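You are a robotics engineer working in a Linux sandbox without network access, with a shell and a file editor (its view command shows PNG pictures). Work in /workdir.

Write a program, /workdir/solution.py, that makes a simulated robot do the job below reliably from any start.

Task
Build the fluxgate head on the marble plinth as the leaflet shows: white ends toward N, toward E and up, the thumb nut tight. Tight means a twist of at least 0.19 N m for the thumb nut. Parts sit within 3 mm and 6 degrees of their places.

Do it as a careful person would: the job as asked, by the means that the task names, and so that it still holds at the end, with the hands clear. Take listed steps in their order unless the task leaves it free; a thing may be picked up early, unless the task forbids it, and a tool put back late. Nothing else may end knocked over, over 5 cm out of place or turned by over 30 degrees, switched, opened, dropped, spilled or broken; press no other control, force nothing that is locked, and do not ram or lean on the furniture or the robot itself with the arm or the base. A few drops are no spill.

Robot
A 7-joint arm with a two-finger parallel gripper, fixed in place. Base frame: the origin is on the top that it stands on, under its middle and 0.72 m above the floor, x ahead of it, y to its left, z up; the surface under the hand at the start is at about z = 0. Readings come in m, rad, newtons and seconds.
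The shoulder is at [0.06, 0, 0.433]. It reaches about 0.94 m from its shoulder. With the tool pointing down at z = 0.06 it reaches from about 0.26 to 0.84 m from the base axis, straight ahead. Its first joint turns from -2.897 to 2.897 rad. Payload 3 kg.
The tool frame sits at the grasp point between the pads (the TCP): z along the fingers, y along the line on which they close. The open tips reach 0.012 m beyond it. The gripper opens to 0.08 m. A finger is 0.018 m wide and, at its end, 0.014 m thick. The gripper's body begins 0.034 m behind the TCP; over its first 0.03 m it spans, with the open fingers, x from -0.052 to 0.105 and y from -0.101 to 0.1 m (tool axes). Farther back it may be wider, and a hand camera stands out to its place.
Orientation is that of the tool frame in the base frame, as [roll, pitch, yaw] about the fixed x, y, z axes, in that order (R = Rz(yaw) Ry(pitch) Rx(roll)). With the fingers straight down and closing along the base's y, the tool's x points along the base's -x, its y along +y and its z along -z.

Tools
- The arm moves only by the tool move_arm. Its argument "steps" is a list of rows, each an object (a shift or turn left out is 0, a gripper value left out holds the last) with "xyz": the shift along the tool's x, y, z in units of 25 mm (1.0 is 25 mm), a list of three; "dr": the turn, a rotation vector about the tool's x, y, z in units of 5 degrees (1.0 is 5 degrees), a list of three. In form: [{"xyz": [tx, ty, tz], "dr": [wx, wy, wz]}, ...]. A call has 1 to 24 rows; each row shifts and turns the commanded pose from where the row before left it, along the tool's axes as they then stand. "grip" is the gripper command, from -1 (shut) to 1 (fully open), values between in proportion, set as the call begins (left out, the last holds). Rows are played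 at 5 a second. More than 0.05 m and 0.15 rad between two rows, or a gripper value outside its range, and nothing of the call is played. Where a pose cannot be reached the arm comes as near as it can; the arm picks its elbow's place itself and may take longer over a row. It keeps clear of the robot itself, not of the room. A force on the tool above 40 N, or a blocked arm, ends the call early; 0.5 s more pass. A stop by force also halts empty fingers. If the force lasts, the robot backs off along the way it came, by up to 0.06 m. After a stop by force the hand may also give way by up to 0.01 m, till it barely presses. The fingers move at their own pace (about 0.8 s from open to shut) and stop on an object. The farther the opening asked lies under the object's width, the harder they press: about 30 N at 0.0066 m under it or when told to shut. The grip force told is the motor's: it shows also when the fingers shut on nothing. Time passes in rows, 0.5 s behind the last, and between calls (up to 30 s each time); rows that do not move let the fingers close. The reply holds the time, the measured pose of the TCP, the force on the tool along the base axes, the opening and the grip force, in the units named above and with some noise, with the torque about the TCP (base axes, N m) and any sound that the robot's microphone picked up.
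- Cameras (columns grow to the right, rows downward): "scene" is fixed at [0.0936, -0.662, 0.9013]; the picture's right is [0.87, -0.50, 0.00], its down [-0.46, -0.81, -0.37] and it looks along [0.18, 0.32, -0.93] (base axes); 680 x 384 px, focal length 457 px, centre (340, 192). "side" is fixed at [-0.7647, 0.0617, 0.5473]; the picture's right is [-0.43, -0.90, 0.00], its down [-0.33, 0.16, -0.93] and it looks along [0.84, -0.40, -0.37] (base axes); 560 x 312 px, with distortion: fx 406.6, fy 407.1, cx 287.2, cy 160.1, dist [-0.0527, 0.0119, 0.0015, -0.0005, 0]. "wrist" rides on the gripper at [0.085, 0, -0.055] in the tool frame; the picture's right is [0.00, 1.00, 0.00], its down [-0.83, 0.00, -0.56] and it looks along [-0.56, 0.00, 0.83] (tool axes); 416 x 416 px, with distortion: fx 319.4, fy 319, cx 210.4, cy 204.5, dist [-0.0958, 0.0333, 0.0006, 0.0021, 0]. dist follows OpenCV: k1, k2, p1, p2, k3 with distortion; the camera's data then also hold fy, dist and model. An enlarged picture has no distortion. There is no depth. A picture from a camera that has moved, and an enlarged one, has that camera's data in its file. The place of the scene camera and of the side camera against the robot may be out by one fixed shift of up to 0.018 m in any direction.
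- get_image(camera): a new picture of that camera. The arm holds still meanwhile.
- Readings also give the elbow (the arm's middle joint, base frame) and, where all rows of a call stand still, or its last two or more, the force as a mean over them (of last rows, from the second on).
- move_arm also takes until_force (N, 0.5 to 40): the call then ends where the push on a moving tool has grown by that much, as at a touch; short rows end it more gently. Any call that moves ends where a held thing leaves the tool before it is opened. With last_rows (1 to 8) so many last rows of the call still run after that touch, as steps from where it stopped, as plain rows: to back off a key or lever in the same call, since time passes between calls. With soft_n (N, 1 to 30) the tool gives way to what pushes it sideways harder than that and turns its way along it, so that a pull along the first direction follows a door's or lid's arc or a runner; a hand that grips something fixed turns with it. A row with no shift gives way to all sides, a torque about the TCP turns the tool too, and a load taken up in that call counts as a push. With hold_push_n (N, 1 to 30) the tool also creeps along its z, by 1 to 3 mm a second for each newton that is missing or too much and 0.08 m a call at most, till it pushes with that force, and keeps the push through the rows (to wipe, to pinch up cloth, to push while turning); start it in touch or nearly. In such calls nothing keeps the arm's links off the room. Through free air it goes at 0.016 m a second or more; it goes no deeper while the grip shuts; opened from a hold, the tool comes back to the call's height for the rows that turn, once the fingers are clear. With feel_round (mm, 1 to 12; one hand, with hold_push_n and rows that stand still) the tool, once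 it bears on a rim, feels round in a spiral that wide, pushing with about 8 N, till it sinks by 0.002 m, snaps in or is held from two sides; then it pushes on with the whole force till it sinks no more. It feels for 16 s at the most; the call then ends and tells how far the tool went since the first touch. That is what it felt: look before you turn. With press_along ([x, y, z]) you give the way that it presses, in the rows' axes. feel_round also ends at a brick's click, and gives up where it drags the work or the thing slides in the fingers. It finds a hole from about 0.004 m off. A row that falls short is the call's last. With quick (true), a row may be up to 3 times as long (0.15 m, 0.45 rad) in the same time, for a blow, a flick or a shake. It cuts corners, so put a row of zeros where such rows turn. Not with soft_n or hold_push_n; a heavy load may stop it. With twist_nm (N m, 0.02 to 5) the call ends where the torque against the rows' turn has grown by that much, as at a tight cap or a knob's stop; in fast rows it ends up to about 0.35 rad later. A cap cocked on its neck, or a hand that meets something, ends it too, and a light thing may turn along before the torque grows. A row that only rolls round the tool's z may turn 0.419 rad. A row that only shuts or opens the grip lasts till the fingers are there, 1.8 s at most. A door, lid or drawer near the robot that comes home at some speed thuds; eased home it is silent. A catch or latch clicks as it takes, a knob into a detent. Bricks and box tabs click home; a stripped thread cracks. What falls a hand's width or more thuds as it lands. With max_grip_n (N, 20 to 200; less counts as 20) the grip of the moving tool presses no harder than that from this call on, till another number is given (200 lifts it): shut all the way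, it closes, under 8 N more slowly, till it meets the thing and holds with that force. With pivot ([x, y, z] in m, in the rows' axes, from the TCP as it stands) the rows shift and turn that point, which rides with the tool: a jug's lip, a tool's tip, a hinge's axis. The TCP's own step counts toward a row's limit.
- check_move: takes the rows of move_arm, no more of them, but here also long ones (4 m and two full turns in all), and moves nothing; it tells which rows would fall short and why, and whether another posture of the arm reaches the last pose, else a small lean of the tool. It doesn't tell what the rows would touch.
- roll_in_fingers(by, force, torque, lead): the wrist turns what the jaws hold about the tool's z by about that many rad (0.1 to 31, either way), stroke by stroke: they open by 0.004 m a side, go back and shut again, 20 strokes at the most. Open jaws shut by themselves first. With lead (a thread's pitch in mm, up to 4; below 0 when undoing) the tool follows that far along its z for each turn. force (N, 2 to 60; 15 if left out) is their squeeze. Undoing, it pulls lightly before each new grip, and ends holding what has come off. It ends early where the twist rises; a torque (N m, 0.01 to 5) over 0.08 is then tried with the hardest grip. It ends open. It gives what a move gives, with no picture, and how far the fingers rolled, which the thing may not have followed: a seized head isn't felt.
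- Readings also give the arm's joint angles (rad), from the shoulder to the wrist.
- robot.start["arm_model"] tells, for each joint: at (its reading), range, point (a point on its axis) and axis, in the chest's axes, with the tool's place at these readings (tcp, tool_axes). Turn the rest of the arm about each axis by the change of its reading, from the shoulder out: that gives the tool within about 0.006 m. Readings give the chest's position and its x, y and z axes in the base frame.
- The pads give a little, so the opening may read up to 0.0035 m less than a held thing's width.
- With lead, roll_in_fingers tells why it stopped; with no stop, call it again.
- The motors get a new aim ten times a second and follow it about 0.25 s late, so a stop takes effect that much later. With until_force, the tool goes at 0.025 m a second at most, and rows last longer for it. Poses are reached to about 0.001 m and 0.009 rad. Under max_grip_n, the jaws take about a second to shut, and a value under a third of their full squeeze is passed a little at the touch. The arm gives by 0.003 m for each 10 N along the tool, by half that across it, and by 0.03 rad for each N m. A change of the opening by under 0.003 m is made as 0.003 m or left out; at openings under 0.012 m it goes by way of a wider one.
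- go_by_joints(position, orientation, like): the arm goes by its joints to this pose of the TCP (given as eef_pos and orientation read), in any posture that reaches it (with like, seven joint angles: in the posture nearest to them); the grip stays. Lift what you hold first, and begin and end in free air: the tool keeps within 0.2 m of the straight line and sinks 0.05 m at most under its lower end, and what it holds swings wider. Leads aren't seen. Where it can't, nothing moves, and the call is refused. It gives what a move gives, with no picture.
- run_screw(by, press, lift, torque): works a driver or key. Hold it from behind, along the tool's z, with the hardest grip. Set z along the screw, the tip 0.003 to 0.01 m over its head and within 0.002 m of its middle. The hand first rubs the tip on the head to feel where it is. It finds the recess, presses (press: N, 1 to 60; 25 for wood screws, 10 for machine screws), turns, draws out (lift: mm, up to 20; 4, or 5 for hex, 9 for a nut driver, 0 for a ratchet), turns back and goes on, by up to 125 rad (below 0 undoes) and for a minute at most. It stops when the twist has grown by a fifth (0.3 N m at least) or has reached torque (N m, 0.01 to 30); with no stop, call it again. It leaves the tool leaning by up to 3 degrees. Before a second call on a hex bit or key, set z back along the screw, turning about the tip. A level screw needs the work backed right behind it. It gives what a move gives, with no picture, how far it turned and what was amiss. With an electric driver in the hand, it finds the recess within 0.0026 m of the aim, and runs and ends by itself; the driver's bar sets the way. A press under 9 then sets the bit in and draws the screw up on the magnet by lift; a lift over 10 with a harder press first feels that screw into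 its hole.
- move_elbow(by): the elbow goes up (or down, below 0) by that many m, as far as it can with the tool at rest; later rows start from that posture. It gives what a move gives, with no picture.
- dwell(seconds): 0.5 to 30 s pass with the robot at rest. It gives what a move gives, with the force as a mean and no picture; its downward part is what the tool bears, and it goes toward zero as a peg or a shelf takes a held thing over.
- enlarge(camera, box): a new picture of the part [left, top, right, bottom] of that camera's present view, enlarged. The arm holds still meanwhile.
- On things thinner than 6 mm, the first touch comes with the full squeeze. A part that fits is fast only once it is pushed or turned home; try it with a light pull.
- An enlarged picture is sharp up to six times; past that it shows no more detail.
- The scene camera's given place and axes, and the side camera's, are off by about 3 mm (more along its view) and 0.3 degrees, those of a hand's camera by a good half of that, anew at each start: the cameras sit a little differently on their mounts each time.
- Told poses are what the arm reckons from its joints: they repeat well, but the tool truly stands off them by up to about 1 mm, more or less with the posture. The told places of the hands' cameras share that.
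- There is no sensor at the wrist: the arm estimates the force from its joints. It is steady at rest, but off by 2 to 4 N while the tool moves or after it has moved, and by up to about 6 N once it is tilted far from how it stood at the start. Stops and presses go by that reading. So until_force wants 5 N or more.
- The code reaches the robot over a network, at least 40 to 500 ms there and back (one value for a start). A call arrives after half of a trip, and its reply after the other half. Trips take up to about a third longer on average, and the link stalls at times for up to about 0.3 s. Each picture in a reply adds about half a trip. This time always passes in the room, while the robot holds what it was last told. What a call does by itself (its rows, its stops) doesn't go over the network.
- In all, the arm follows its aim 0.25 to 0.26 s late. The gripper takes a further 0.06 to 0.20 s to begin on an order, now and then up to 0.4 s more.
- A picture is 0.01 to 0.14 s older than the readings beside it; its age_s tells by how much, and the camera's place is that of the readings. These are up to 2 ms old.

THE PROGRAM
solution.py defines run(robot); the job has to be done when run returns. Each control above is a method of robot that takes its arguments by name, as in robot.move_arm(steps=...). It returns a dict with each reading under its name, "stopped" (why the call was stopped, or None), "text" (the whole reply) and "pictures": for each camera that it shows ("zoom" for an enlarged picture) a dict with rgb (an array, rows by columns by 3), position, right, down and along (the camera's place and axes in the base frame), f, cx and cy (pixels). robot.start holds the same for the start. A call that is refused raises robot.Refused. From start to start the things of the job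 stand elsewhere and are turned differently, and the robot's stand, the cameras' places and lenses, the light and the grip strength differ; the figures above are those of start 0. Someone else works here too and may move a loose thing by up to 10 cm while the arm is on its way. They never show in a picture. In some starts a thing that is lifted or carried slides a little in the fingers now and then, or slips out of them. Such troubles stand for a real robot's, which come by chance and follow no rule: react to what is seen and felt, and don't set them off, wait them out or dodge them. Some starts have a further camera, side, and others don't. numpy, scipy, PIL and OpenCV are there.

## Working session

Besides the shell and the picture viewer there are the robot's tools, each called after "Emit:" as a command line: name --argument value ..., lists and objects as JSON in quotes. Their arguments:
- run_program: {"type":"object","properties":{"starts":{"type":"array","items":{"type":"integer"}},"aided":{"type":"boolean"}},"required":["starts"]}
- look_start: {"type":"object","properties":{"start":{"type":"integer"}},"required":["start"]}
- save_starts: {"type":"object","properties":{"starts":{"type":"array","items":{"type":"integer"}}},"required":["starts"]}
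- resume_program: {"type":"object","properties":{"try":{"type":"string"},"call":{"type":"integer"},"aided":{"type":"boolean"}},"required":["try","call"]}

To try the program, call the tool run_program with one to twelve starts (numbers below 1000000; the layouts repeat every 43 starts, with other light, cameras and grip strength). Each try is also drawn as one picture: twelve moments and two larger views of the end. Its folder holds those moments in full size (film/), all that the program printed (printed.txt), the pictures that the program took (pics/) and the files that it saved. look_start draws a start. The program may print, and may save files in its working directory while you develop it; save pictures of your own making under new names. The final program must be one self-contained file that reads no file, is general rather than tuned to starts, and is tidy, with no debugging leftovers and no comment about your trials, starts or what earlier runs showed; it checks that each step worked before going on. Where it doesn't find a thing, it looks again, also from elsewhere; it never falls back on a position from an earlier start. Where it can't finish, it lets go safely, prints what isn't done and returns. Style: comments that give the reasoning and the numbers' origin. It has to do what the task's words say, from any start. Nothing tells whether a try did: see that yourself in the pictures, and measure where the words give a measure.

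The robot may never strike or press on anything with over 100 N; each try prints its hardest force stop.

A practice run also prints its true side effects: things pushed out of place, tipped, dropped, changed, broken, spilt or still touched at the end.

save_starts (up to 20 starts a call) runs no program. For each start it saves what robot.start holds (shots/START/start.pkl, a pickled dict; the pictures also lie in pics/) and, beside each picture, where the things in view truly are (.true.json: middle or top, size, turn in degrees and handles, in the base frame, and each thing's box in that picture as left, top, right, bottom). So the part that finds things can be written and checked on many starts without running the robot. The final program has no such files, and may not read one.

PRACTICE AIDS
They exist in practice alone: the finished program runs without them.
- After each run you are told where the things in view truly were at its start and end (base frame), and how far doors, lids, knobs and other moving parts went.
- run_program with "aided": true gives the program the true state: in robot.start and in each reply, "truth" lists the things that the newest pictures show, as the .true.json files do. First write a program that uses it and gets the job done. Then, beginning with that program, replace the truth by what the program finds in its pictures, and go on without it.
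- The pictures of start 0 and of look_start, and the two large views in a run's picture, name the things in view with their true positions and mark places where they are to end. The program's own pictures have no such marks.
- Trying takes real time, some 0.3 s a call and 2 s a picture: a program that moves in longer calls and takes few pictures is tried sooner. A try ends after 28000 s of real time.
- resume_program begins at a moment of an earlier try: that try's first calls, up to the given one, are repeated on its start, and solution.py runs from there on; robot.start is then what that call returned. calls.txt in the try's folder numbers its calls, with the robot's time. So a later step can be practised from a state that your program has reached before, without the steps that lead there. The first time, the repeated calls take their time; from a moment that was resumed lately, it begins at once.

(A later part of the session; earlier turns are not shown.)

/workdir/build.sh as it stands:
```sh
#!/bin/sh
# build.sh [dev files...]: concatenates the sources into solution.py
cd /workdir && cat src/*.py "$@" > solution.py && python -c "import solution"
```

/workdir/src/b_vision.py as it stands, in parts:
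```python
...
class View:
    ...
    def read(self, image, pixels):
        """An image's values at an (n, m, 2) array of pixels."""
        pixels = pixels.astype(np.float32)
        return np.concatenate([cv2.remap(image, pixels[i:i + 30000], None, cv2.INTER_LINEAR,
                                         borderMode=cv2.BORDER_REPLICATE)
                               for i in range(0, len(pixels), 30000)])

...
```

Emit:
run_program --starts '[353,354,355,356,357,358,359,360,361,362,363,364]'

```text
start 353: the program ran to its end; ended at 722 s after 313 calls; force stops 0; side effects: none; picture: runs/060_start353/film.png
truly, at the start (base frame, m): marble plinth middle [0.27, -0.275, 0.05], turned -123.0 degrees; fluxgate sensor middle [0.131, -0.178, 0.008], turned -36.0 degrees; fluxgate sensor middle [0.011, -0.238, 0.008], turned -125.0 degrees; fluxgate sensor middle [0.461, -0.321, 0.043], turned -39.0 degrees; clamp strap middle [0.374, -0.491, 0.019], turned 44.0 degrees; thumb nut middle [0.248, -0.11, 0.007], turned 87.0 degrees; strap rest middle [0.372, -0.492, 0.007], turned 44.0 degrees; sensor block middle [0.461, -0.321, 0.01], turned -39.0 degrees
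truly, at the end (base frame, m): marble plinth middle [0.27, -0.275, 0.05], turned -123.0 degrees; fluxgate sensor middle [0.27, -0.275, 0.052], turned -32.0 degrees; fluxgate sensor middle [0.27, -0.275, 0.069], turned -122.0 degrees; fluxgate sensor middle [0.28, -0.322, 0.082], turned -58.0 degrees; clamp strap middle [0.27, -0.277, 0.082], turned -78.0 degrees; thumb nut middle [0.259, -0.228, 0.093], turned -73.0 degrees; sensor block middle [0.461, -0.321, 0.01], turned -39.0 degrees; leaflet middle [0.477, -0.106, 0.133], turned -41.0 degrees; strap rest middle [0.372, -0.492, 0.007], turned 44.0 degrees
set_aside ===   real 171s
Once more: the hand did not get through: stopped in row 5: the held thing left the tool; the commanded pose is now the m
examine === green sensor True real 328s
set_aside ===   real 661s
The head is built and the thumb nut is tight.
real 1228s
elbow gap 0.155 at (708.6, [-0.36, 0.4, -0.18, 2.74, 1.53, 0.06, -0.39])

start 354: the program ran to its end; ended at 610 s after 275 calls; force stops 0; side effects: none; picture: runs/060_start354/film.png
truly, at the start (base frame, m): marble plinth middle [0.29, -0.297, 0.05], turned -46.0 degrees; fluxgate sensor middle [0.201, -0.098, 0.008], turned -162.0 degrees; fluxgate sensor middle [0.141, -0.254, 0.008], turned -123.0 degrees; fluxgate sensor middle [0.459, -0.299, 0.043], turned -16.0 degrees; clamp strap middle [0.572, -0.33, 0.019], turned 46.0 degrees; thumb nut middle [0.407, -0.395, 0.007], turned 94.0 degrees; leaflet middle [0.452, -0.04, 0.133], turned -33.0 degrees; sensor block middle [0.459, -0.299, 0.01], turned -16.0 degrees
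truly, at the end (base frame, m): marble plinth middle [0.29, -0.296, 0.05], turned -46.0 degrees; fluxgate sensor middle [0.29, -0.296, 0.052], turned 44.0 degrees; fluxgate sensor middle [0.29, -0.296, 0.069], turned -46.0 degrees; fluxgate sensor middle [0.338, -0.297, 0.082], turned -31.0 degrees; clamp strap middle [0.292, -0.297, 0.082], turned -1.0 degrees; thumb nut middle [0.242, -0.295, 0.093], turned 51.0 degrees; sensor block middle [0.459, -0.299, 0.01], turned -16.0 degrees; leaflet middle [0.452, -0.04, 0.133], turned -33.0 degrees; strap rest middle [0.571, -0.331, 0.007], turned 46.0 degrees
set_aside ===   real 173s
Once more: the hand did not get through: stopped in row 4: the held thing left the tool; the commanded pose is now the m
examine === green sensor True real 325s
The head is built and the thumb nut is tight.
real 1075s
elbow gap 0.175 at (445.0, [-0.27, 0.46, -0.47, 2.67, 1.3, 0.2, 1.29])

start 355: the program ran to its end; ended at 555 s after 222 calls; force stops 0; side effects: none; picture: runs/060_start355/film.png
truly, at the start (base frame, m): marble plinth middle [0.569, 0.142, 0.05], turned -82.0 degrees; fluxgate sensor middle [0.499, -0.037, 0.008], turned -171.0 degrees; fluxgate sensor middle [0.355, 0.0, 0.008], turned -67.0 degrees; fluxgate sensor middle [0.765, 0.06, 0.043], turned 25.0 degrees; clamp strap middle [0.82, 0.187, 0.019], turned 60.0 degrees; thumb nut middle [0.632, -0.072, 0.007], turned 0.0 degrees
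truly, at the end (base frame, m): marble plinth middle [0.569, 0.142, 0.05], turned -82.0 degrees; fluxgate sensor middle [0.57, 0.142, 0.052], turned 8.0 degrees; fluxgate sensor middle [0.569, 0.143, 0.069], turned -82.0 degrees; fluxgate sensor middle [0.608, 0.113, 0.082], turned 33.0 degrees; clamp strap middle [0.572, 0.141, 0.082], turned -37.0 degrees; thumb nut middle [0.531, 0.171, 0.093], turned 9.0 degrees; leaflet middle [0.522, 0.374, 0.133], turned 1.0 degrees; sensor block middle [0.765, 0.06, 0.01], turned 25.0 degrees; strap rest middle [0.819, 0.185, 0.007], turned 60.0 degrees
The head is built and the thumb nut is tight.
real 987s
elbow gap 0.231 at (384.3, [0.82, 0.6, -0.38, 2.29, 0.69, 0.36, 1.93])

start 356: the program ran to its end; ended at 650 s after 300 calls; force stops 0; side effects: none; picture: runs/060_start356/film.png
truly, at the start (base frame, m): marble plinth middle [0.376, 0.406, 0.05], turned -77.0 degrees; fluxgate sensor middle [0.236, 0.329, 0.008], turned 158.0 degrees; fluxgate sensor middle [0.329, 0.148, 0.008], turned -158.0 degrees; fluxgate sensor middle [0.536, 0.477, 0.043], turned 43.0 degrees; clamp strap middle [0.652, 0.455, 0.019], turned 146.0 degrees; thumb nut middle [0.595, 0.596, 0.007], turned 162.0 degrees; sensor block middle [0.536, 0.477, 0.01], turned 43.0 degrees; strap rest middle [0.654, 0.454, 0.007], turned 146.0 degrees; leaflet middle [0.185, 0.549, 0.133], turned 34.0 degrees
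truly, at the end (base frame, m): marble plinth middle [0.376, 0.406, 0.05], turned -77.0 degrees; fluxgate sensor middle [0.376, 0.406, 0.052], turned 13.0 degrees; fluxgate sensor middle [0.376, 0.406, 0.069], turned -78.0 degrees; fluxgate sensor middle [0.416, 0.381, 0.082], turned 41.0 degrees; clamp strap middle [0.378, 0.405, 0.082], turned -32.0 degrees; thumb nut middle [0.335, 0.432, 0.093], turned -64.0 degrees; leaflet middle [0.185, 0.549, 0.133], turned 34.0 degrees; sensor block middle [0.536, 0.477, 0.01], turned 43.0 degrees; strap rest middle [0.654, 0.454, 0.007], turned 146.0 degrees
Once more: the red sensor has moved.
examine === red sensor True real 150s
set_aside ===   real 585s
The head is built and the thumb nut is tight.
real 1096s
elbow gap 0.263 at (434.8, [1.3, 0.57, -0.24, 2.28, 0.36, 0.33, -0.05])

start 357: the program ran to its end; ended at 534 s after 223 calls; force stops 0; side effects: none; picture: runs/060_start357/film.png
truly, at the start (base frame, m): marble plinth middle [0.224, -0.444, 0.05], turned 88.0 degrees; fluxgate sensor middle [0.391, -0.333, 0.008], turned 116.0 degrees; fluxgate sensor middle [0.041, -0.333, 0.008], turned -98.0 degrees; fluxgate sensor middle [0.352, -0.538, 0.043], turned -45.0 degrees; clamp strap middle [0.483, -0.55, 0.019], turned 13.0 degrees; thumb nut middle [0.388, -0.625, 0.007], turned -74.0 degrees; leaflet middle [0.45, -0.168, 0.133], turned -55.0 degrees; sensor block middle [0.352, -0.538, 0.01], turned -45.0 degrees
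truly, at the end (base frame, m): marble plinth middle [0.224, -0.444, 0.05], turned 88.0 degrees; fluxgate sensor middle [0.223, -0.444, 0.052], turned 178.0 degrees; fluxgate sensor middle [0.223, -0.444, 0.069], turned 89.0 degrees; fluxgate sensor middle [0.19, -0.408, 0.082], turned -62.0 degrees; clamp strap middle [0.223, -0.442, 0.082], turned 133.0 degrees; thumb nut middle [0.257, -0.479, 0.093], turned -101.0 degrees; sensor block middle [0.352, -0.538, 0.01], turned -45.0 degrees; strap rest middle [0.481, -0.55, 0.007], turned 13.0 degrees; leaflet middle [0.45, -0.168, 0.133], turned -55.0 degrees
The head is built and the thumb nut is tight.
real 965s
elbow gap 0.161 at (358.9, [-0.44, 0.73, -0.64, 2.21, 0.96, 0.5, 1.19])

start 358: the program ran to its end; ended at 473 s after 216 calls; force stops 0; side effects: none; picture: runs/060_start358/film.png
truly, at the start (base frame, m): marble plinth middle [0.336, 0.408, 0.05], turned -39.0 degrees; fluxgate sensor middle [0.457, 0.205, 0.008], turned -99.0 degrees; fluxgate sensor middle [0.226, 0.283, 0.008], turned -100.0 degrees; fluxgate sensor middle [0.51, 0.398, 0.043], turned 16.0 degrees; clamp strap middle [0.55, 0.545, 0.019], turned 153.0 degrees; thumb nut middle [0.457, 0.305, 0.007], turned 130.0 degrees; leaflet middle [0.232, 0.622, 0.133], turned 40.0 degrees
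truly, at the end (base frame, m): marble plinth middle [0.335, 0.408, 0.05], turned -39.0 degrees; fluxgate sensor middle [0.336, 0.408, 0.052], turned 51.0 degrees; fluxgate sensor middle [0.336, 0.408, 0.069], turned -39.0 degrees; fluxgate sensor middle [0.383, 0.413, 0.082], turned 21.0 degrees; clamp strap middle [0.338, 0.408, 0.082], turned 6.0 degrees; thumb nut middle [0.288, 0.403, 0.093], turned 128.0 degrees; leaflet middle [0.232, 0.622, 0.133], turned 40.0 degrees; sensor block middle [0.51, 0.398, 0.01], turned 16.0 degrees; strap rest middle [0.552, 0.544, 0.007], turned 153.0 degrees
The head is built and the thumb nut is tight.
real 868s
elbow gap 0.270 at (263.7, [1.3, 0.5, -0.18, 2.45, 0.37, 0.23, -0.16])

start 359: the program ran to its end; ended at 486 s after 225 calls; force stops 0; side effects: none; picture: runs/060_start359/film.png
truly, at the start (base frame, m): marble plinth middle [0.458, 0.008, 0.05], turned -142.0 degrees; fluxgate sensor middle [0.512, 0.152, 0.008], turned 169.0 degrees; fluxgate sensor middle [0.342, 0.249, 0.008], turned 176.0 degrees; fluxgate sensor middle [0.614, 0.134, 0.043], turned -18.0 degrees; clamp strap middle [0.751, 0.17, 0.019], turned 111.0 degrees; thumb nut middle [0.469, 0.214, 0.007], turned -84.0 degrees
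truly, at the end (base frame, m): marble plinth middle [0.458, 0.008, 0.05], turned -142.0 degrees; fluxgate sensor middle [0.457, 0.009, 0.052], turned -52.0 degrees; fluxgate sensor middle [0.458, 0.008, 0.069], turned -142.0 degrees; fluxgate sensor middle [0.452, -0.04, 0.082], turned -40.0 degrees; clamp strap middle [0.457, 0.006, 0.082], turned -97.0 degrees; thumb nut middle [0.463, 0.056, 0.093], turned -116.0 degrees; sensor block middle [0.614, 0.134, 0.01], turned -18.0 degrees; strap rest middle [0.751, 0.168, 0.007], turned 111.0 degrees; leaflet middle [0.505, 0.415, 0.133], turned -5.0 degrees
The head is built and the thumb nut is tight.
real 905s
elbow gap 0.284 at (95.5, [0.73, 0.74, -0.0, 2.58, 0.01, -0.18, 0.78])

start 360: the program ran to its end; ended at 473 s after 216 calls; force stops 0; side effects: none; picture: runs/060_start360/film.png
truly, at the start (base frame, m): marble plinth middle [0.19, -0.449, 0.05], turned 130.0 degrees; fluxgate sensor middle [-0.022, -0.369, 0.008], turned 166.0 degrees; fluxgate sensor middle [0.077, -0.305, 0.008], turned 63.0 degrees; fluxgate sensor middle [0.293, -0.547, 0.043], turned -71.0 degrees; clamp strap middle [0.181, -0.651, 0.019], turned 12.0 degrees; thumb nut middle [0.391, -0.621, 0.007], turned 16.0 degrees; sensor block middle [0.293, -0.547, 0.01], turned -71.0 degrees; strap rest middle [0.179, -0.651, 0.007], turned 12.0 degrees; leaflet middle [0.339, -0.228, 0.133], turned -65.0 degrees
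truly, at the end (base frame, m): marble plinth middle [0.19, -0.448, 0.05], turned 130.0 degrees; fluxgate sensor middle [0.19, -0.448, 0.052], turned -140.0 degrees; fluxgate sensor middle [0.19, -0.448, 0.069], turned 130.0 degrees; fluxgate sensor middle [0.142, -0.444, 0.082], turned -78.0 degrees; clamp strap middle [0.188, -0.449, 0.082], turned 175.0 degrees; thumb nut middle [0.238, -0.453, 0.093], turned -2.0 degrees; sensor block middle [0.293, -0.547, 0.01], turned -71.0 degrees; leaflet middle [0.339, -0.228, 0.133], turned -65.0 degrees; strap rest middle [0.179, -0.651, 0.007], turned 12.0 degrees
The head is built and the thumb nut is tight.
real 881s
elbow gap 0.076 at (465.8, [-0.56, 0.63, -0.5, 2.32, 0.86, 0.38, 0.74])

start 361: the program ran to its end; ended at 591 s after 253 calls; force stops 0; side effects: none; picture: runs/060_start361/film.png
truly, at the start (base frame, m): marble plinth middle [0.244, -0.273, 0.05], turned -77.0 degrees; fluxgate sensor middle [0.016, -0.248, 0.008], turned 78.0 degrees; fluxgate sensor middle [0.131, -0.372, 0.008], turned -38.0 degrees; fluxgate sensor middle [0.363, -0.412, 0.043], turned -34.0 degrees; clamp strap middle [0.437, -0.339, 0.019], turned 43.0 degrees; thumb nut middle [0.3, -0.46, 0.007], turned 125.0 degrees; sensor block middle [0.363, -0.412, 0.01], turned -34.0 degrees
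truly, at the end (base frame, m): marble plinth middle [0.245, -0.264, 0.05], turned -83.0 degrees; fluxgate sensor middle [0.244, -0.264, 0.052], turned 7.0 degrees; fluxgate sensor middle [0.245, -0.264, 0.069], turned -83.0 degrees; fluxgate sensor middle [0.283, -0.293, 0.082], turned -28.0 degrees; clamp strap middle [0.246, -0.265, 0.082], turned -38.0 degrees; thumb nut middle [0.207, -0.235, 0.093], turned 103.0 degrees; sensor block middle [0.363, -0.412, 0.01], turned -34.0 degrees; strap rest middle [0.435, -0.341, 0.007], turned 43.0 degrees; leaflet middle [0.48, -0.105, 0.133], turned -38.0 degrees
Once more: the green sensor has moved.
examine === green sensor True real 221s
The head is built and the thumb nut is tight.
real 1059s
elbow gap 0.144 at (477.5, [-0.21, 0.43, -0.45, 2.78, 1.71, 0.19, -0.63])

start 362: the program ran to its end; ended at 660 s after 310 calls; force stops 0; side effects: none; picture: runs/060_start362/film.png
truly, at the start (base frame, m): marble plinth middle [0.533, 0.069, 0.05], turned 3.0 degrees; fluxgate sensor middle [0.368, 0.124, 0.008], turned -94.0 degrees; fluxgate sensor middle [0.461, 0.237, 0.008], turned -143.0 degrees; fluxgate sensor middle [0.644, 0.224, 0.043], turned -21.0 degrees; clamp strap middle [0.753, 0.236, 0.019], turned 77.0 degrees; thumb nut middle [0.26, 0.11, 0.007], turned -177.0 degrees; sensor block middle [0.644, 0.224, 0.01], turned -21.0 degrees
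truly, at the end (base frame, m): marble plinth middle [0.532, 0.069, 0.05], turned 2.0 degrees; fluxgate sensor middle [0.533, 0.069, 0.052], turned 92.0 degrees; fluxgate sensor middle [0.533, 0.069, 0.069], turned 2.0 degrees; fluxgate sensor middle [0.565, 0.105, 0.082], turned -23.0 degrees; clamp strap middle [0.534, 0.071, 0.082], turned 48.0 degrees; thumb nut middle [0.5, 0.034, 0.093], turned 67.0 degrees; sensor block middle [0.644, 0.223, 0.01], turned -21.0 degrees; strap rest middle [0.753, 0.234, 0.007], turned 77.0 degrees; leaflet middle [0.311, 0.412, 0.133], turned 1.0 degrees
Once more: the red sensor has moved.
examine === red sensor True real 137s
Once more: the hand did not get through: stopped in row 4: the held thing left the tool; the commanded pose is now the m
examine === red sensor True real 226s
Once more: the hand did not get through: stopped in row 3: the held thing left the tool; the commanded pose is now the m
examine === blue sensor True real 448s
The head is built and the thumb nut is tight.
real 1150s
elbow gap 0.287 at (216.7, [0.54, 0.78, -0.0, 2.33, -0.02, 0.04, -0.09])

start 363: the program ran to its end; ended at 457 s after 216 calls; force stops 0; side effects: none; picture: runs/060_start363/film.png
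truly, at the start (base frame, m): marble plinth middle [0.359, -0.261, 0.05], turned -33.0 degrees; fluxgate sensor middle [0.22, -0.47, 0.008], turned -16.0 degrees; fluxgate sensor middle [0.207, -0.396, 0.008], turned 153.0 degrees; fluxgate sensor middle [0.481, -0.365, 0.043], turned -9.0 degrees; clamp strap middle [0.573, -0.401, 0.019], turned 34.0 degrees; thumb nut middle [0.49, -0.473, 0.007], turned 130.0 degrees
truly, at the end (base frame, m): marble plinth middle [0.359, -0.261, 0.05], turned -33.0 degrees; fluxgate sensor middle [0.359, -0.261, 0.052], turned 57.0 degrees; fluxgate sensor middle [0.359, -0.261, 0.069], turned -33.0 degrees; fluxgate sensor middle [0.406, -0.25, 0.082], turned -13.0 degrees; clamp strap middle [0.361, -0.261, 0.082], turned 12.0 degrees; thumb nut middle [0.312, -0.271, 0.093], turned 100.0 degrees; sensor block middle [0.481, -0.365, 0.01], turned -9.0 degrees; leaflet middle [0.402, -0.027, 0.133], turned -29.0 degrees; strap rest middle [0.572, -0.402, 0.007], turned 34.0 degrees
The head is built and the thumb nut is tight.
real 827s
elbow gap 0.144 at (453.2, [0.04, 0.19, -0.72, 2.78, 0.54, 0.25, 1.01])

start 364: the program ran to its end; ended at 545 s after 253 calls; force stops 0; side effects: none; picture: runs/060_start364/film.png
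truly, at the start (base frame, m): marble plinth middle [0.515, -0.275, 0.05], turned 117.0 degrees; fluxgate sensor middle [0.274, -0.219, 0.008], turned -35.0 degrees; fluxgate sensor middle [0.192, -0.272, 0.008], turned -105.0 degrees; fluxgate sensor middle [0.58, -0.106, 0.043], turned -32.0 degrees; clamp strap middle [0.727, -0.2, 0.019], turned 75.0 degrees; thumb nut middle [0.388, -0.076, 0.007], turned -27.0 degrees
truly, at the end (base frame, m): marble plinth middle [0.515, -0.275, 0.05], turned 117.0 degrees; fluxgate sensor middle [0.516, -0.275, 0.052], turned -153.0 degrees; fluxgate sensor middle [0.515, -0.275, 0.069], turned 117.0 degrees; fluxgate sensor middle [0.469, -0.26, 0.082], turned -49.0 degrees; clamp strap middle [0.513, -0.274, 0.082], turned 162.0 degrees; thumb nut middle [0.561, -0.29, 0.093], turned -55.0 degrees; sensor block middle [0.58, -0.106, 0.01], turned -32.0 degrees; strap rest middle [0.727, -0.202, 0.007], turned 75.0 degrees; leaflet middle [0.459, 0.113, 0.133], turned -17.0 degrees
Once more: the hand did not get through: stopped in row 1: the held thing left the tool; the commanded pose is now the m
examine === clamp strap True real 376s
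Once more: the clamp strap has slid in the fingers, or the plinth has shifted.
The head is built and the thumb nut is tight.
real 966s
elbow gap 0.185 at (387.7, [0.08, 0.79, -0.56, 2.02, 0.82, 0.55, 1.45])
```

```bash
cd /workdir && grep -v '^      q' runs/060_start361/trace.txt | grep -E 'plinth share' | cut -c1-100 | tail -8; grep -v '^      q' runs/060_start361/trace.txt | sed -n '/thread ===/,$p' | grep -v 'open_to 0.03' | cut -c1-190
```

```text
   fit#80 plinth share 0.82 [243.8, -273.1, 0.7] yaw -76.9 tilt 0.0 d [0.1, 0.1, 0.7]
   fit#82 plinth share 0.83 [243.7, -273.0, 0.8] yaw -76.8 tilt 0.0 d [-0.1, 0.1, 0.8]
   fit#83 plinth share 0.88 [243.7, -273.1, 0.6] yaw -76.8 tilt 0.0 d [0.0, -0.1, 0.6]
   fit#95 plinth share 0.87 [243.6, -273.2, 0.7] yaw -76.9 tilt 0.0 d [-0.1, -0.1, 0.7]
   fit#98 plinth share 0.81 [244.1, -273.1, 0.8] yaw -76.8 tilt 0.0 d [0.6, 0.1, 0.8]
   fit#99 plinth share 0.34 [243.7, -269.8, 0.5] yaw -77.5 tilt 0.0 d [-0.4, 3.3, 0.5]
   fit#100 plinth share 0.80 [244.3, -263.9, 0.5] yaw -82.7 tilt 0.0 d [1.4, 2.4, 0.5]
   fit#101 plinth share 0.88 [244.6, -264.3, 0.2] yaw -82.8 tilt 0.0 d [0.3, -0.4, 0.2]
thread === True
seat ===   real 576s
install === thumb nut  real 576s
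roll by 13.0 rolled 13.003 strokes 6 t=418.7 [204.5, -239.5, 104.1] yaw 21.4 tilt 0.8 F=[-0.8, 0.0, -0.7] w=0.0386 
open_to 0.040 f=0.1 t=420.3 [204.5, -239.5, 104.1] yaw 21.4 tilt 0.8 F=[-0.8, -0.2, -0.6] w=0.0386 
play err [0.6, -0.4, -0.2] t=423.2 [205.1, -239.9, 102.2] yaw 79.0 tilt 0.2 F=[-0.6, -0.9, -1.3] w=0.0386 
roll by 13.0 rolled 13.003 strokes 6 t=474.2 [205.1, -239.0, 99.9] yaw 54.5 tilt 0.5 F=[-1.7, 0.0, -0.1] w=0.0386 
open_to 0.040 f=0.0 t=475.7 [205.1, -239.0, 99.9] yaw 54.5 tilt 0.5 F=[-1.7, 0.3, -0.2] w=0.0386 
play err [0.3, -0.2, 0.1] t=477.5 [205.4, -239.2, 102.5] yaw 82.3 tilt 0.3 F=[0.2, 0.1, -0.3] w=0.0386 
roll by 12.2 rolled 10.193 strokes 6 t=526.4 [206.2, -234.5, 101.5] yaw 26.5 tilt 0.8 F=[0.1, -0.3, -1.5] w=0.0386 the twist at the wrist rose to the torque asked for
open_to 0.040 f=0.0 t=527.9 [206.2, -234.5, 101.5] yaw 26.5 tilt 0.8 F=[0.2, -0.3, -1.3] w=0.0386 
play err [0.3, -0.3, 0.3] t=530.7 [206.5, -234.8, 102.7] yaw 78.9 tilt 0.2 F=[0.4, 0.3, -0.5] w=0.0386 
nudge 0.19 
nudge 0.22 
nudge 0.10 
nudge -0.03 
nudge 0.10 
nudge 0.01 
nudge 0.13 
nudge 0.43 
nudge 0.23 
nudge 0.26 
tighten ===  True real 1042s
play err [-0.3, 0.1, 0.0] t=579.6 [227.5, -269.1, 169.5] yaw 49.1 tilt 0.2 F=[0.1, 0.7, -1.5] w=0.0368 
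   fit#99 plinth share 0.34 [243.7, -269.8, 0.5] yaw -77.5 tilt 0.0 d [-0.4, 3.3, 0.5]
   fit#100 plinth share 0.80 [244.3, -263.9, 0.5] yaw -82.7 tilt 0.0 d [1.4, 2.4, 0.5]
spot_plinth ===  True real 1048s
!! seems_home: the plinth was not where it had been
play err [0.3, 0.1, -0.6] t=583.3 [252.3, -308.2, 168.9] yaw 49.1 tilt 0.3 F=[-0.9, 0.9, -1.9] w=0.0368 
swing dq 0.04 q [-1.0, -0.1, -0.0, 2.8, -0.0, 0.7, -0.3] t=585.9 [210.4, -253.3, 206.3] yaw 140.1 tilt 19.9 F=[-0.3, -0.4, -0.3] w=0.0368 
   fit#101 plinth share 0.88 [244.6, -264.3, 0.2] yaw -82.8 tilt 0.0 d [0.3, -0.4, 0.2]
   fit#102 thumb nut share 0.88 [206.2, -234.6, 86.8] yaw -82.5 tilt 0.2 d [-0.3, 0.2, 0.4]
seems_home === thumb nut True real 1056s
play err [-0.2, -0.6, -0.2] t=590.5 [210.5, -254.4, 206.0] yaw 140.0 tilt 19.9 F=[-0.5, 0.1, 0.0] w=0.0368 
The head is built and the thumb nut is tight.
```

```bash
cd /workdir && cat > dev/t_tight.py <<'E'
import glob,re,sys,numpy as np
rows=[]
for d in sorted(x for r in sys.argv[1:] for x in glob.glob(f'runs/{r}_*')):
    try: T=open(d+'/trace.txt').read()
    except OSError: continue
    if 'tighten ===' not in T: continue
    a,b=T.split('install === thumb nut')
    pat=r'plinth share (\S+) (\[.*?\]) yaw (\S+)'
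    p,q=re.findall(pat,a)[-1],re.findall(pat,b)[-1]
    n=sorted(map(float,re.findall(r'nudge (\S+)',b)))
    rolled=[(float(x),float(y)) for x,y in re.findall(r'roll by (\S+) rolled (\S+)',b)]
    f=float(re.findall(r'open_to 0.000 f=(\S+)',a)[-1])
    rows.append((abs((float(q[2])-float(p[2])+180)%360-180),np.hypot(*np.subtract(eval(q[1]),eval(p[1]))[:2]),d[5:],f,n[-1],n[-2],len(n),round(sum(r[1] for r in rolled),1),len(rolled),'rose' in b))
print(len(rows))
for r in sorted(rows)[::-1][:8]: print('%.1f %.1f'%r[:2],*r[2:])
print('weakest'); 
for r in sorted(rows,key=lambda r:r[4])[:8]: print('%.1f %.1f'%r[:2],*r[2:])
print(np.percentile([r[7] for r in rows],[0,10,50,90,100]), np.percentile([r[3] for r in rows],[0,10,50,90,100]))
E
python dev/t_tight.py 047 050 051 053 059 060; grep -A12 'roll by 12.2' runs/060_start361/trace.txt | head -3;  grep -B3 'roll by 12.2' runs/060_start361/trace.txt | cut -c1-100
```

```text
67
6.0 8.8 060_start361 30.8 0.43 0.26 10 36.2 3 True
3.6 4.7 053_start189 42.7 0.36 0.34 10 36.4 3 True
0.9 0.8 051_start189 41.5 0.31 0.29 10 36.6 3 True
0.7 1.5 050_start182 33.9 0.4 0.3 10 38.2 3 False
0.7 1.0 051_start146 44.8 0.35 0.2 10 37.8 3 False
0.6 1.6 047_start245 24.1 0.33 0.26 10 38.2 3 False
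0.6 1.1 051_start90 24.9 0.32 0.29 20 41.2 4 False
0.6 0.3 059_start298 28.3 0.36 0.29 10 36.2 3 True
weakest
0.3 0.8 051_start99 20.1 0.22 0.22 10 38.2 3 False
0.4 0.9 051_start94 20.9 0.23 0.23 20 41.2 4 False
0.3 0.3 059_start344 26.0 0.23 0.23 10 36.2 3 True
0.1 0.6 047_start237 21.3 0.24 0.22 10 38.2 3 False
0.0 0.1 053_start327 24.5 0.24 0.23 10 38.2 3 False
0.1 0.4 047_start243 21.8 0.25 0.23 10 38.2 3 False
0.3 0.7 050_start174 35.6 0.25 0.24 10 38.2 3 False
0.0 0.2 053_start304 21.4 0.25 0.21 20 41.2 4 False
[35.8 36.  37.6 38.2 41.2] [20.1  21.92 32.   42.64 45.2 ]
roll by 12.2 rolled 10.193 strokes 6 t=526.4 [206.2, -234.5, 101.5] yaw 26.5 tilt 0.8 F=[0.1, -0.3, -1.5] w=0.0386 the twist at the wrist rose to the torque asked for
      q [-0.61, 0.39, -0.09, 2.76, 1.73, 0.04, 0.26] elbowgap 0.197
open_to 0.040 f=0.0 t=527.9 [206.2, -234.5, 101.5] yaw 26.5 tilt 0.8 F=[0.2, -0.3, -1.3] w=0.0386 
      q [-0.21, 0.43, -0.45, 2.78, 1.71, 0.19, -0.63] elbowgap 0.144
play err [0.3, -0.2, 0.1] t=477.5 [205.4, -239.2, 102.5] yaw 82.3 tilt 0.3 F=[0.2, 0.1, -0.3] w=0.03
      q [-0.61, 0.39, -0.09, 2.76, 1.73, 0.04, 0.26] elbowgap 0.197
roll by 12.2 rolled 10.193 strokes 6 t=526.4 [206.2, -234.5, 101.5] yaw 26.5 tilt 0.8 F=[0.1, -0.3, 
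```

```bash
cd /workdir && awk 'length>120' src/*.py; ./build.sh; rm -rf /tmp/src_061; cp -r src /tmp/src_061; python -m pyflakes solution.py 2>/dev/null; grep -nE "open\(|pickle|truth|TODO|print\(" solution.py; wc -l solution.py; md5sum solution.py
```

```text
1748:                print(f'Once more: the {name} is not in its seat.')
1750:                print(f'Once more: {setback}.')
1785:        print(f'Stopped: {reason}.')
1789:    print(f'Not done: {", ".join(missing)}.' if missing else 'The head is built and the thumb nut is tight.')
1789 solution.py
acb46c7b4d1285c72f1570c2e0b786a2  solution.py
```

Emit:
run_program --starts '[365,366,367,368,369,370,371,372,373,374,375,376]'

```text
start 365: the program ran to its end; ended at 598 s after 247 calls; force stops 0; side effects: none; picture: runs/061_start365/film.png
truly, at the start (base frame, m): marble plinth middle [0.447, 0.107, 0.05], turned -127.0 degrees; fluxgate sensor middle [0.48, -0.051, 0.008], turned -180.0 degrees; fluxgate sensor middle [0.268, -0.063, 0.008], turned 0.0 degrees; fluxgate sensor middle [0.638, 0.08, 0.043], turned 43.0 degrees; clamp strap middle [0.708, 0.226, 0.019], turned 115.0 degrees; thumb nut middle [0.609, -0.031, 0.007], turned -167.0 degrees; sensor block middle [0.638, 0.08, 0.01], turned 43.0 degrees
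truly, at the end (base frame, m): marble plinth middle [0.447, 0.107, 0.05], turned -127.0 degrees; fluxgate sensor middle [0.447, 0.107, 0.052], turned -36.0 degrees; fluxgate sensor middle [0.447, 0.107, 0.069], turned -127.0 degrees; fluxgate sensor middle [0.454, 0.06, 0.082], turned 53.0 degrees; clamp strap middle [0.447, 0.105, 0.082], turned -82.0 degrees; thumb nut middle [0.44, 0.155, 0.093], turned -154.0 degrees; leaflet middle [0.359, 0.365, 0.133], turned 12.0 degrees; sensor block middle [0.638, 0.08, 0.01], turned 43.0 degrees; strap rest middle [0.709, 0.224, 0.007], turned 115.0 degrees
The head is built and the thumb nut is tight.

start 366: the program ran to its end; ended at 602 s after 228 calls; force stops 0; side effects: none; picture: runs/061_start366/film.png
truly, at the start (base frame, m): marble plinth middle [0.453, 0.139, 0.05], turned -89.0 degrees; fluxgate sensor middle [0.563, 0.32, 0.008], turned -51.0 degrees; fluxgate sensor middle [0.315, 0.164, 0.008], turned 119.0 degrees; fluxgate sensor middle [0.453, 0.287, 0.043], turned -9.0 degrees; clamp strap middle [0.687, 0.334, 0.019], turned 63.0 degrees; thumb nut middle [0.767, 0.238, 0.007], turned 4.0 degrees; leaflet middle [0.469, 0.518, 0.133], turned 8.0 degrees; sensor block middle [0.453, 0.287, 0.01], turned -9.0 degrees
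truly, at the end (base frame, m): marble plinth middle [0.453, 0.139, 0.05], turned -89.0 degrees; fluxgate sensor middle [0.453, 0.139, 0.052], turned 1.0 degrees; fluxgate sensor middle [0.453, 0.139, 0.069], turned -89.0 degrees; fluxgate sensor middle [0.488, 0.106, 0.082], turned -41.0 degrees; clamp strap middle [0.454, 0.138, 0.082], turned -44.0 degrees; thumb nut middle [0.418, 0.172, 0.093], turned -6.0 degrees; sensor block middle [0.453, 0.287, 0.01], turned -9.0 degrees; leaflet middle [0.469, 0.518, 0.133], turned 8.0 degrees; strap rest middle [0.686, 0.332, 0.007], turned 63.0 degrees
The head is built and the thumb nut is tight.

start 367: the program ran to its end; ended at 532 s after 223 calls; force stops 0; side effects: none; picture: runs/061_start367/film.png
truly, at the start (base frame, m): marble plinth middle [0.178, 0.469, 0.05], turned 47.0 degrees; fluxgate sensor middle [0.328, 0.433, 0.008], turned -150.0 degrees; fluxgate sensor middle [0.22, 0.342, 0.008], turned 62.0 degrees; fluxgate sensor middle [0.301, 0.569, 0.043], turned 70.0 degrees; clamp strap middle [0.555, 0.566, 0.019], turned 120.0 degrees; thumb nut middle [0.389, 0.488, 0.007], turned 152.0 degrees; sensor block middle [0.301, 0.569, 0.01], turned 70.0 degrees; leaflet middle [0.035, 0.67, 0.133], turned 44.0 degrees
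truly, at the end (base frame, m): marble plinth middle [0.179, 0.469, 0.05], turned 47.0 degrees; fluxgate sensor middle [0.179, 0.469, 0.052], turned 137.0 degrees; fluxgate sensor middle [0.179, 0.469, 0.069], turned 47.0 degrees; fluxgate sensor middle [0.177, 0.517, 0.082], turned 91.0 degrees; clamp strap middle [0.178, 0.471, 0.082], turned 92.0 degrees; thumb nut middle [0.18, 0.421, 0.093], turned 159.0 degrees; sensor block middle [0.301, 0.569, 0.01], turned 70.0 degrees; leaflet middle [0.035, 0.67, 0.133], turned 44.0 degrees; strap rest middle [0.556, 0.564, 0.007], turned 120.0 degrees
The head is built and the thumb nut is tight.

start 368: the program ran to its end; ended at 637 s after 287 calls; force stops 0; side effects: none; picture: runs/061_start368/film.png
truly, at the start (base frame, m): marble plinth middle [0.293, -0.372, 0.05], turned -143.0 degrees; fluxgate sensor middle [0.112, -0.245, 0.008], turned -146.0 degrees; fluxgate sensor middle [0.146, -0.325, 0.008], turned 12.0 degrees; fluxgate sensor middle [0.473, -0.416, 0.043], turned -31.0 degrees; clamp strap middle [0.301, -0.612, 0.019], turned 54.0 degrees; thumb nut middle [0.102, -0.451, 0.007], turned 89.0 degrees; strap rest middle [0.3, -0.614, 0.007], turned 54.0 degrees
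truly, at the end (base frame, m): marble plinth middle [0.292, -0.371, 0.05], turned -143.0 degrees; fluxgate sensor middle [0.292, -0.371, 0.052], turned -53.0 degrees; fluxgate sensor middle [0.292, -0.371, 0.069], turned -143.0 degrees; fluxgate sensor middle [0.286, -0.418, 0.082], turned -37.0 degrees; clamp strap middle [0.292, -0.374, 0.082], turned -98.0 degrees; thumb nut middle [0.299, -0.323, 0.093], turned 117.0 degrees; sensor block middle [0.473, -0.416, 0.01], turned -31.0 degrees; leaflet middle [0.407, -0.088, 0.133], turned -45.0 degrees; strap rest middle [0.3, -0.614, 0.007], turned 54.0 degrees
Once more: the hand did not get through: stopped in row 1: the held thing left the tool; the commanded pose is now the measured one.
Once more: the hand did not get through: stopped in row 1: the held thing left the tool; the commanded pose is now the measured one.
Once more: the clamp strap has slid in the fingers, or the plinth has shifted.
The head is built and the thumb nut is tight.

start 369: the program ran to its end; ended at 570 s after 245 calls; force stops 0; side effects: none; picture: runs/061_start369/film.png
truly, at the start (base frame, m): marble plinth middle [0.554, 0.049, 0.05], turned -5.0 degrees; fluxgate sensor middle [0.43, -0.036, 0.008], turned 97.0 degrees; fluxgate sensor middle [0.492, 0.225, 0.008], turned -173.0 degrees; fluxgate sensor middle [0.679, 0.092, 0.043], turned 2.0 degrees; clamp strap middle [0.772, 0.131, 0.019], turned 107.0 degrees; thumb nut middle [0.478, 0.171, 0.007], turned 30.0 degrees
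truly, at the end (base frame, m): marble plinth middle [0.553, 0.049, 0.05], turned -5.0 degrees; fluxgate sensor middle [0.553, 0.049, 0.052], turned 85.0 degrees; fluxgate sensor middle [0.553, 0.049, 0.069], turned -5.0 degrees; fluxgate sensor middle [0.59, 0.08, 0.082], turned -3.0 degrees; clamp strap middle [0.555, 0.049, 0.082], turned 40.0 degrees; thumb nut middle [0.516, 0.018, 0.093], turned 25.0 degrees; sensor block middle [0.679, 0.092, 0.01], turned 2.0 degrees; strap rest middle [0.772, 0.129, 0.007], turned 107.0 degrees; leaflet middle [0.444, 0.432, 0.133], turned 2.0 degrees
Once more: the hand did not get through: stopped in row 5: the held thing left the tool; the commanded pose is now the measured one.
The head is built and the thumb nut is tight.

start 370: the program ran to its end; ended at 526 s after 246 calls; force stops 0; side effects: none; picture: runs/061_start370/film.png
truly, at the start (base frame, m): marble plinth middle [0.522, 0.42, 0.05], turned 167.0 degrees; fluxgate sensor middle [0.264, 0.317, 0.008], turned 121.0 degrees; fluxgate sensor middle [0.358, 0.521, 0.008], turned 16.0 degrees; fluxgate sensor middle [0.449, 0.575, 0.043], turned 37.0 degrees; clamp strap middle [0.625, 0.554, 0.019], turned 152.0 degrees; thumb nut middle [0.544, 0.65, 0.007], turned -37.0 degrees
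truly, at the end (base frame, m): marble plinth middle [0.523, 0.42, 0.05], turned 167.0 degrees; fluxgate sensor middle [0.523, 0.42, 0.052], turned -103.0 degrees; fluxgate sensor middle [0.523, 0.42, 0.069], turned 167.0 degrees; fluxgate sensor middle [0.482, 0.394, 0.082], turned 26.0 degrees; clamp strap middle [0.521, 0.418, 0.082], turned -148.0 degrees; thumb nut middle [0.563, 0.445, 0.093], turned -15.0 degrees; strap rest middle [0.627, 0.553, 0.007], turned 153.0 degrees; sensor block middle [0.449, 0.575, 0.01], turned 37.0 degrees
The head is built and the thumb nut is tight.

start 371: the program ran to its end; ended at 526 s after 222 calls; force stops 0; side effects: none; picture: runs/061_start371/film.png
truly, at the start (base frame, m): marble plinth middle [0.436, 0.278, 0.05], turned 39.0 degrees; fluxgate sensor middle [0.285, 0.234, 0.008], turned 146.0 degrees; fluxgate sensor middle [0.244, 0.133, 0.008], turned 123.0 degrees; fluxgate sensor middle [0.588, 0.36, 0.043], turned 66.0 degrees; clamp strap middle [0.671, 0.423, 0.019], turned 129.0 degrees; thumb nut middle [0.562, 0.424, 0.007], turned 155.0 degrees; sensor block middle [0.588, 0.36, 0.01], turned 66.0 degrees
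truly, at the end (base frame, m): marble plinth middle [0.435, 0.277, 0.05], turned 39.0 degrees; fluxgate sensor middle [0.436, 0.277, 0.052], turned 129.0 degrees; fluxgate sensor middle [0.435, 0.277, 0.069], turned 39.0 degrees; fluxgate sensor middle [0.441, 0.325, 0.082], turned 75.0 degrees; clamp strap middle [0.435, 0.279, 0.082], turned 83.0 degrees; thumb nut middle [0.43, 0.229, 0.093], turned 136.0 degrees; sensor block middle [0.588, 0.36, 0.01], turned 66.0 degrees; leaflet middle [0.316, 0.557, 0.133], turned 27.0 degrees; strap rest middle [0.672, 0.421, 0.007], turned 129.0 degrees
The head is built and the thumb nut is tight.

start 372: the program ran to its end; ended at 497 s after 222 calls; force stops 0; side effects: none; picture: runs/061_start372/film.png
truly, at the start (base frame, m): marble plinth middle [0.423, 0.32, 0.05], turned -108.0 degrees; fluxgate sensor middle [0.221, 0.228, 0.008], turned -133.0 degrees; fluxgate sensor middle [0.279, 0.433, 0.008], turned 179.0 degrees; fluxgate sensor middle [0.364, 0.484, 0.043], turned 12.0 degrees; clamp strap middle [0.54, 0.436, 0.019], turned 137.0 degrees; thumb nut middle [0.188, 0.293, 0.007], turned 49.0 degrees; strap rest middle [0.541, 0.434, 0.007], turned 137.0 degrees
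truly, at the end (base frame, m): marble plinth middle [0.423, 0.32, 0.05], turned -108.0 degrees; fluxgate sensor middle [0.423, 0.32, 0.052], turned -18.0 degrees; fluxgate sensor middle [0.423, 0.32, 0.069], turned -108.0 degrees; fluxgate sensor middle [0.445, 0.277, 0.082], turned -5.0 degrees; clamp strap middle [0.424, 0.319, 0.082], turned -63.0 degrees; thumb nut middle [0.401, 0.363, 0.093], turned 19.0 degrees; sensor block middle [0.364, 0.484, 0.01], turned 12.0 degrees; strap rest middle [0.541, 0.434, 0.007], turned 137.0 degrees; leaflet middle [0.109, 0.559, 0.133], turned 37.0 degrees
The head is built and the thumb nut is tight.

start 373: the program ran to its end; ended at 664 s after 308 calls; force stops 0; side effects: none; picture: runs/061_start373/film.png
truly, at the start (base frame, m): marble plinth middle [0.311, -0.426, 0.05], turned 162.0 degrees; fluxgate sensor middle [0.231, -0.261, 0.008], turned 120.0 degrees; fluxgate sensor middle [0.528, -0.327, 0.008], turned 154.0 degrees; fluxgate sensor middle [0.517, -0.395, 0.043], turned -25.0 degrees; clamp strap middle [0.518, -0.557, 0.019], turned 67.0 degrees; thumb nut middle [0.48, -0.462, 0.007], turned -96.0 degrees; sensor block middle [0.517, -0.395, 0.01], turned -25.0 degrees; strap rest middle [0.517, -0.558, 0.007], turned 67.0 degrees; leaflet middle [0.579, -0.152, 0.133], turned -32.0 degrees
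truly, at the end (base frame, m): marble plinth middle [0.311, -0.425, 0.05], turned 163.0 degrees; fluxgate sensor middle [0.311, -0.425, 0.052], turned -107.0 degrees; fluxgate sensor middle [0.311, -0.425, 0.069], turned 163.0 degrees; fluxgate sensor middle [0.268, -0.448, 0.082], turned -44.0 degrees; clamp strap middle [0.309, -0.426, 0.082], turned -152.0 degrees; thumb nut middle [0.353, -0.403, 0.093], turned 150.0 degrees; sensor block middle [0.517, -0.395, 0.01], turned -25.0 degrees; strap rest middle [0.517, -0.558, 0.007], turned 67.0 degrees; leaflet middle [0.579, -0.152, 0.133], turned -32.0 degrees
Once more: the green sensor has moved.
Once more: the hand did not get through: stopped in row 5: the held thing left the tool; the commanded pose is now the measured one.
The head is built and the thumb nut is tight.

start 374: the program ran to its end; ended at 650 s after 282 calls; force stops 0; side effects: none; picture: runs/061_start374/film.png
truly, at the start (base frame, m): marble plinth middle [0.244, -0.361, 0.05], turned 129.0 degrees; fluxgate sensor middle [0.127, -0.23, 0.008], turned 50.0 degrees; fluxgate sensor middle [0.152, -0.535, 0.008], turned 58.0 degrees; fluxgate sensor middle [0.376, -0.508, 0.043], turned -37.0 degrees; clamp strap middle [0.431, -0.579, 0.019], turned 58.0 degrees; thumb nut middle [0.218, -0.638, 0.007], turned 18.0 degrees
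truly, at the end (base frame, m): marble plinth middle [0.244, -0.361, 0.05], turned 129.0 degrees; fluxgate sensor middle [0.243, -0.361, 0.052], turned -141.0 degrees; fluxgate sensor middle [0.244, -0.361, 0.069], turned 129.0 degrees; fluxgate sensor middle [0.196, -0.356, 0.082], turned -42.0 degrees; clamp strap middle [0.242, -0.361, 0.082], turned 174.0 degrees; thumb nut middle [0.291, -0.366, 0.093], turned 27.0 degrees; leaflet middle [0.465, -0.262, 0.133], turned -52.0 degrees; sensor block middle [0.376, -0.508, 0.01], turned -37.0 degrees; strap rest middle [0.43, -0.581, 0.007], turned 58.0 degrees
Once more: the red sensor has moved.
Once more: the hand did not get through: stopped in row 5: the held thing left the tool; the commanded pose is now the measured one.
The head is built and the thumb nut is tight.

start 375: the program ran to its end; ended at 548 s after 245 calls; force stops 0; side effects: none; picture: runs/061_start375/film.png
truly, at the start (base frame, m): marble plinth middle [0.453, 0.231, 0.05], turned -167.0 degrees; fluxgate sensor middle [0.588, 0.09, 0.008], turned 161.0 degrees; fluxgate sensor middle [0.324, 0.272, 0.008], turned -73.0 degrees; fluxgate sensor middle [0.646, 0.301, 0.043], turned 29.0 degrees; clamp strap middle [0.69, 0.189, 0.019], turned 64.0 degrees; thumb nut middle [0.678, -0.004, 0.007], turned -65.0 degrees; leaflet middle [0.546, 0.477, 0.133], turned -1.0 degrees
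truly, at the end (base frame, m): marble plinth middle [0.452, 0.231, 0.05], turned -167.0 degrees; fluxgate sensor middle [0.453, 0.232, 0.052], turned -77.0 degrees; fluxgate sensor middle [0.452, 0.231, 0.069], turned -167.0 degrees; fluxgate sensor middle [0.427, 0.191, 0.082], turned 25.0 degrees; clamp strap middle [0.451, 0.229, 0.082], turned -122.0 degrees; thumb nut middle [0.478, 0.272, 0.093], turned -46.0 degrees; leaflet middle [0.546, 0.477, 0.133], turned -1.0 degrees; sensor block middle [0.646, 0.301, 0.01], turned 29.0 degrees; strap rest middle [0.689, 0.187, 0.007], turned 64.0 degrees
Once more: the red sensor has moved.
The head is built and the thumb nut is tight.

start 376: the program ran to its end; ended at 577 s after 249 calls; force stops 0; side effects: none; picture: runs/061_start376/film.png
truly, at the start (base frame, m): marble plinth middle [0.569, 0.224, 0.05], turned -83.0 degrees; fluxgate sensor middle [0.42, 0.371, 0.008], turned -137.0 degrees; fluxgate sensor middle [0.376, 0.21, 0.008], turned 151.0 degrees; fluxgate sensor middle [0.63, 0.394, 0.043], turned 8.0 degrees; clamp strap middle [0.712, 0.246, 0.019], turned 107.0 degrees; thumb nut middle [0.541, 0.442, 0.007], turned -87.0 degrees; strap rest middle [0.713, 0.244, 0.007], turned 107.0 degrees
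truly, at the end (base frame, m): marble plinth middle [0.569, 0.224, 0.05], turned -83.0 degrees; fluxgate sensor middle [0.569, 0.223, 0.052], turned 7.0 degrees; fluxgate sensor middle [0.569, 0.224, 0.069], turned -83.0 degrees; fluxgate sensor middle [0.607, 0.194, 0.082], turned -3.0 degrees; clamp strap middle [0.571, 0.221, 0.082], turned -38.0 degrees; thumb nut middle [0.531, 0.253, 0.093], turned -105.0 degrees; sensor block middle [0.63, 0.394, 0.01], turned 8.0 degrees; strap rest middle [0.713, 0.244, 0.007], turned 110.0 degrees; leaflet middle [0.337, 0.536, 0.133], turned 13.0 degrees
Once more: the hand did not get through: it fell short.
The head is built and the thumb nut is tight.
```

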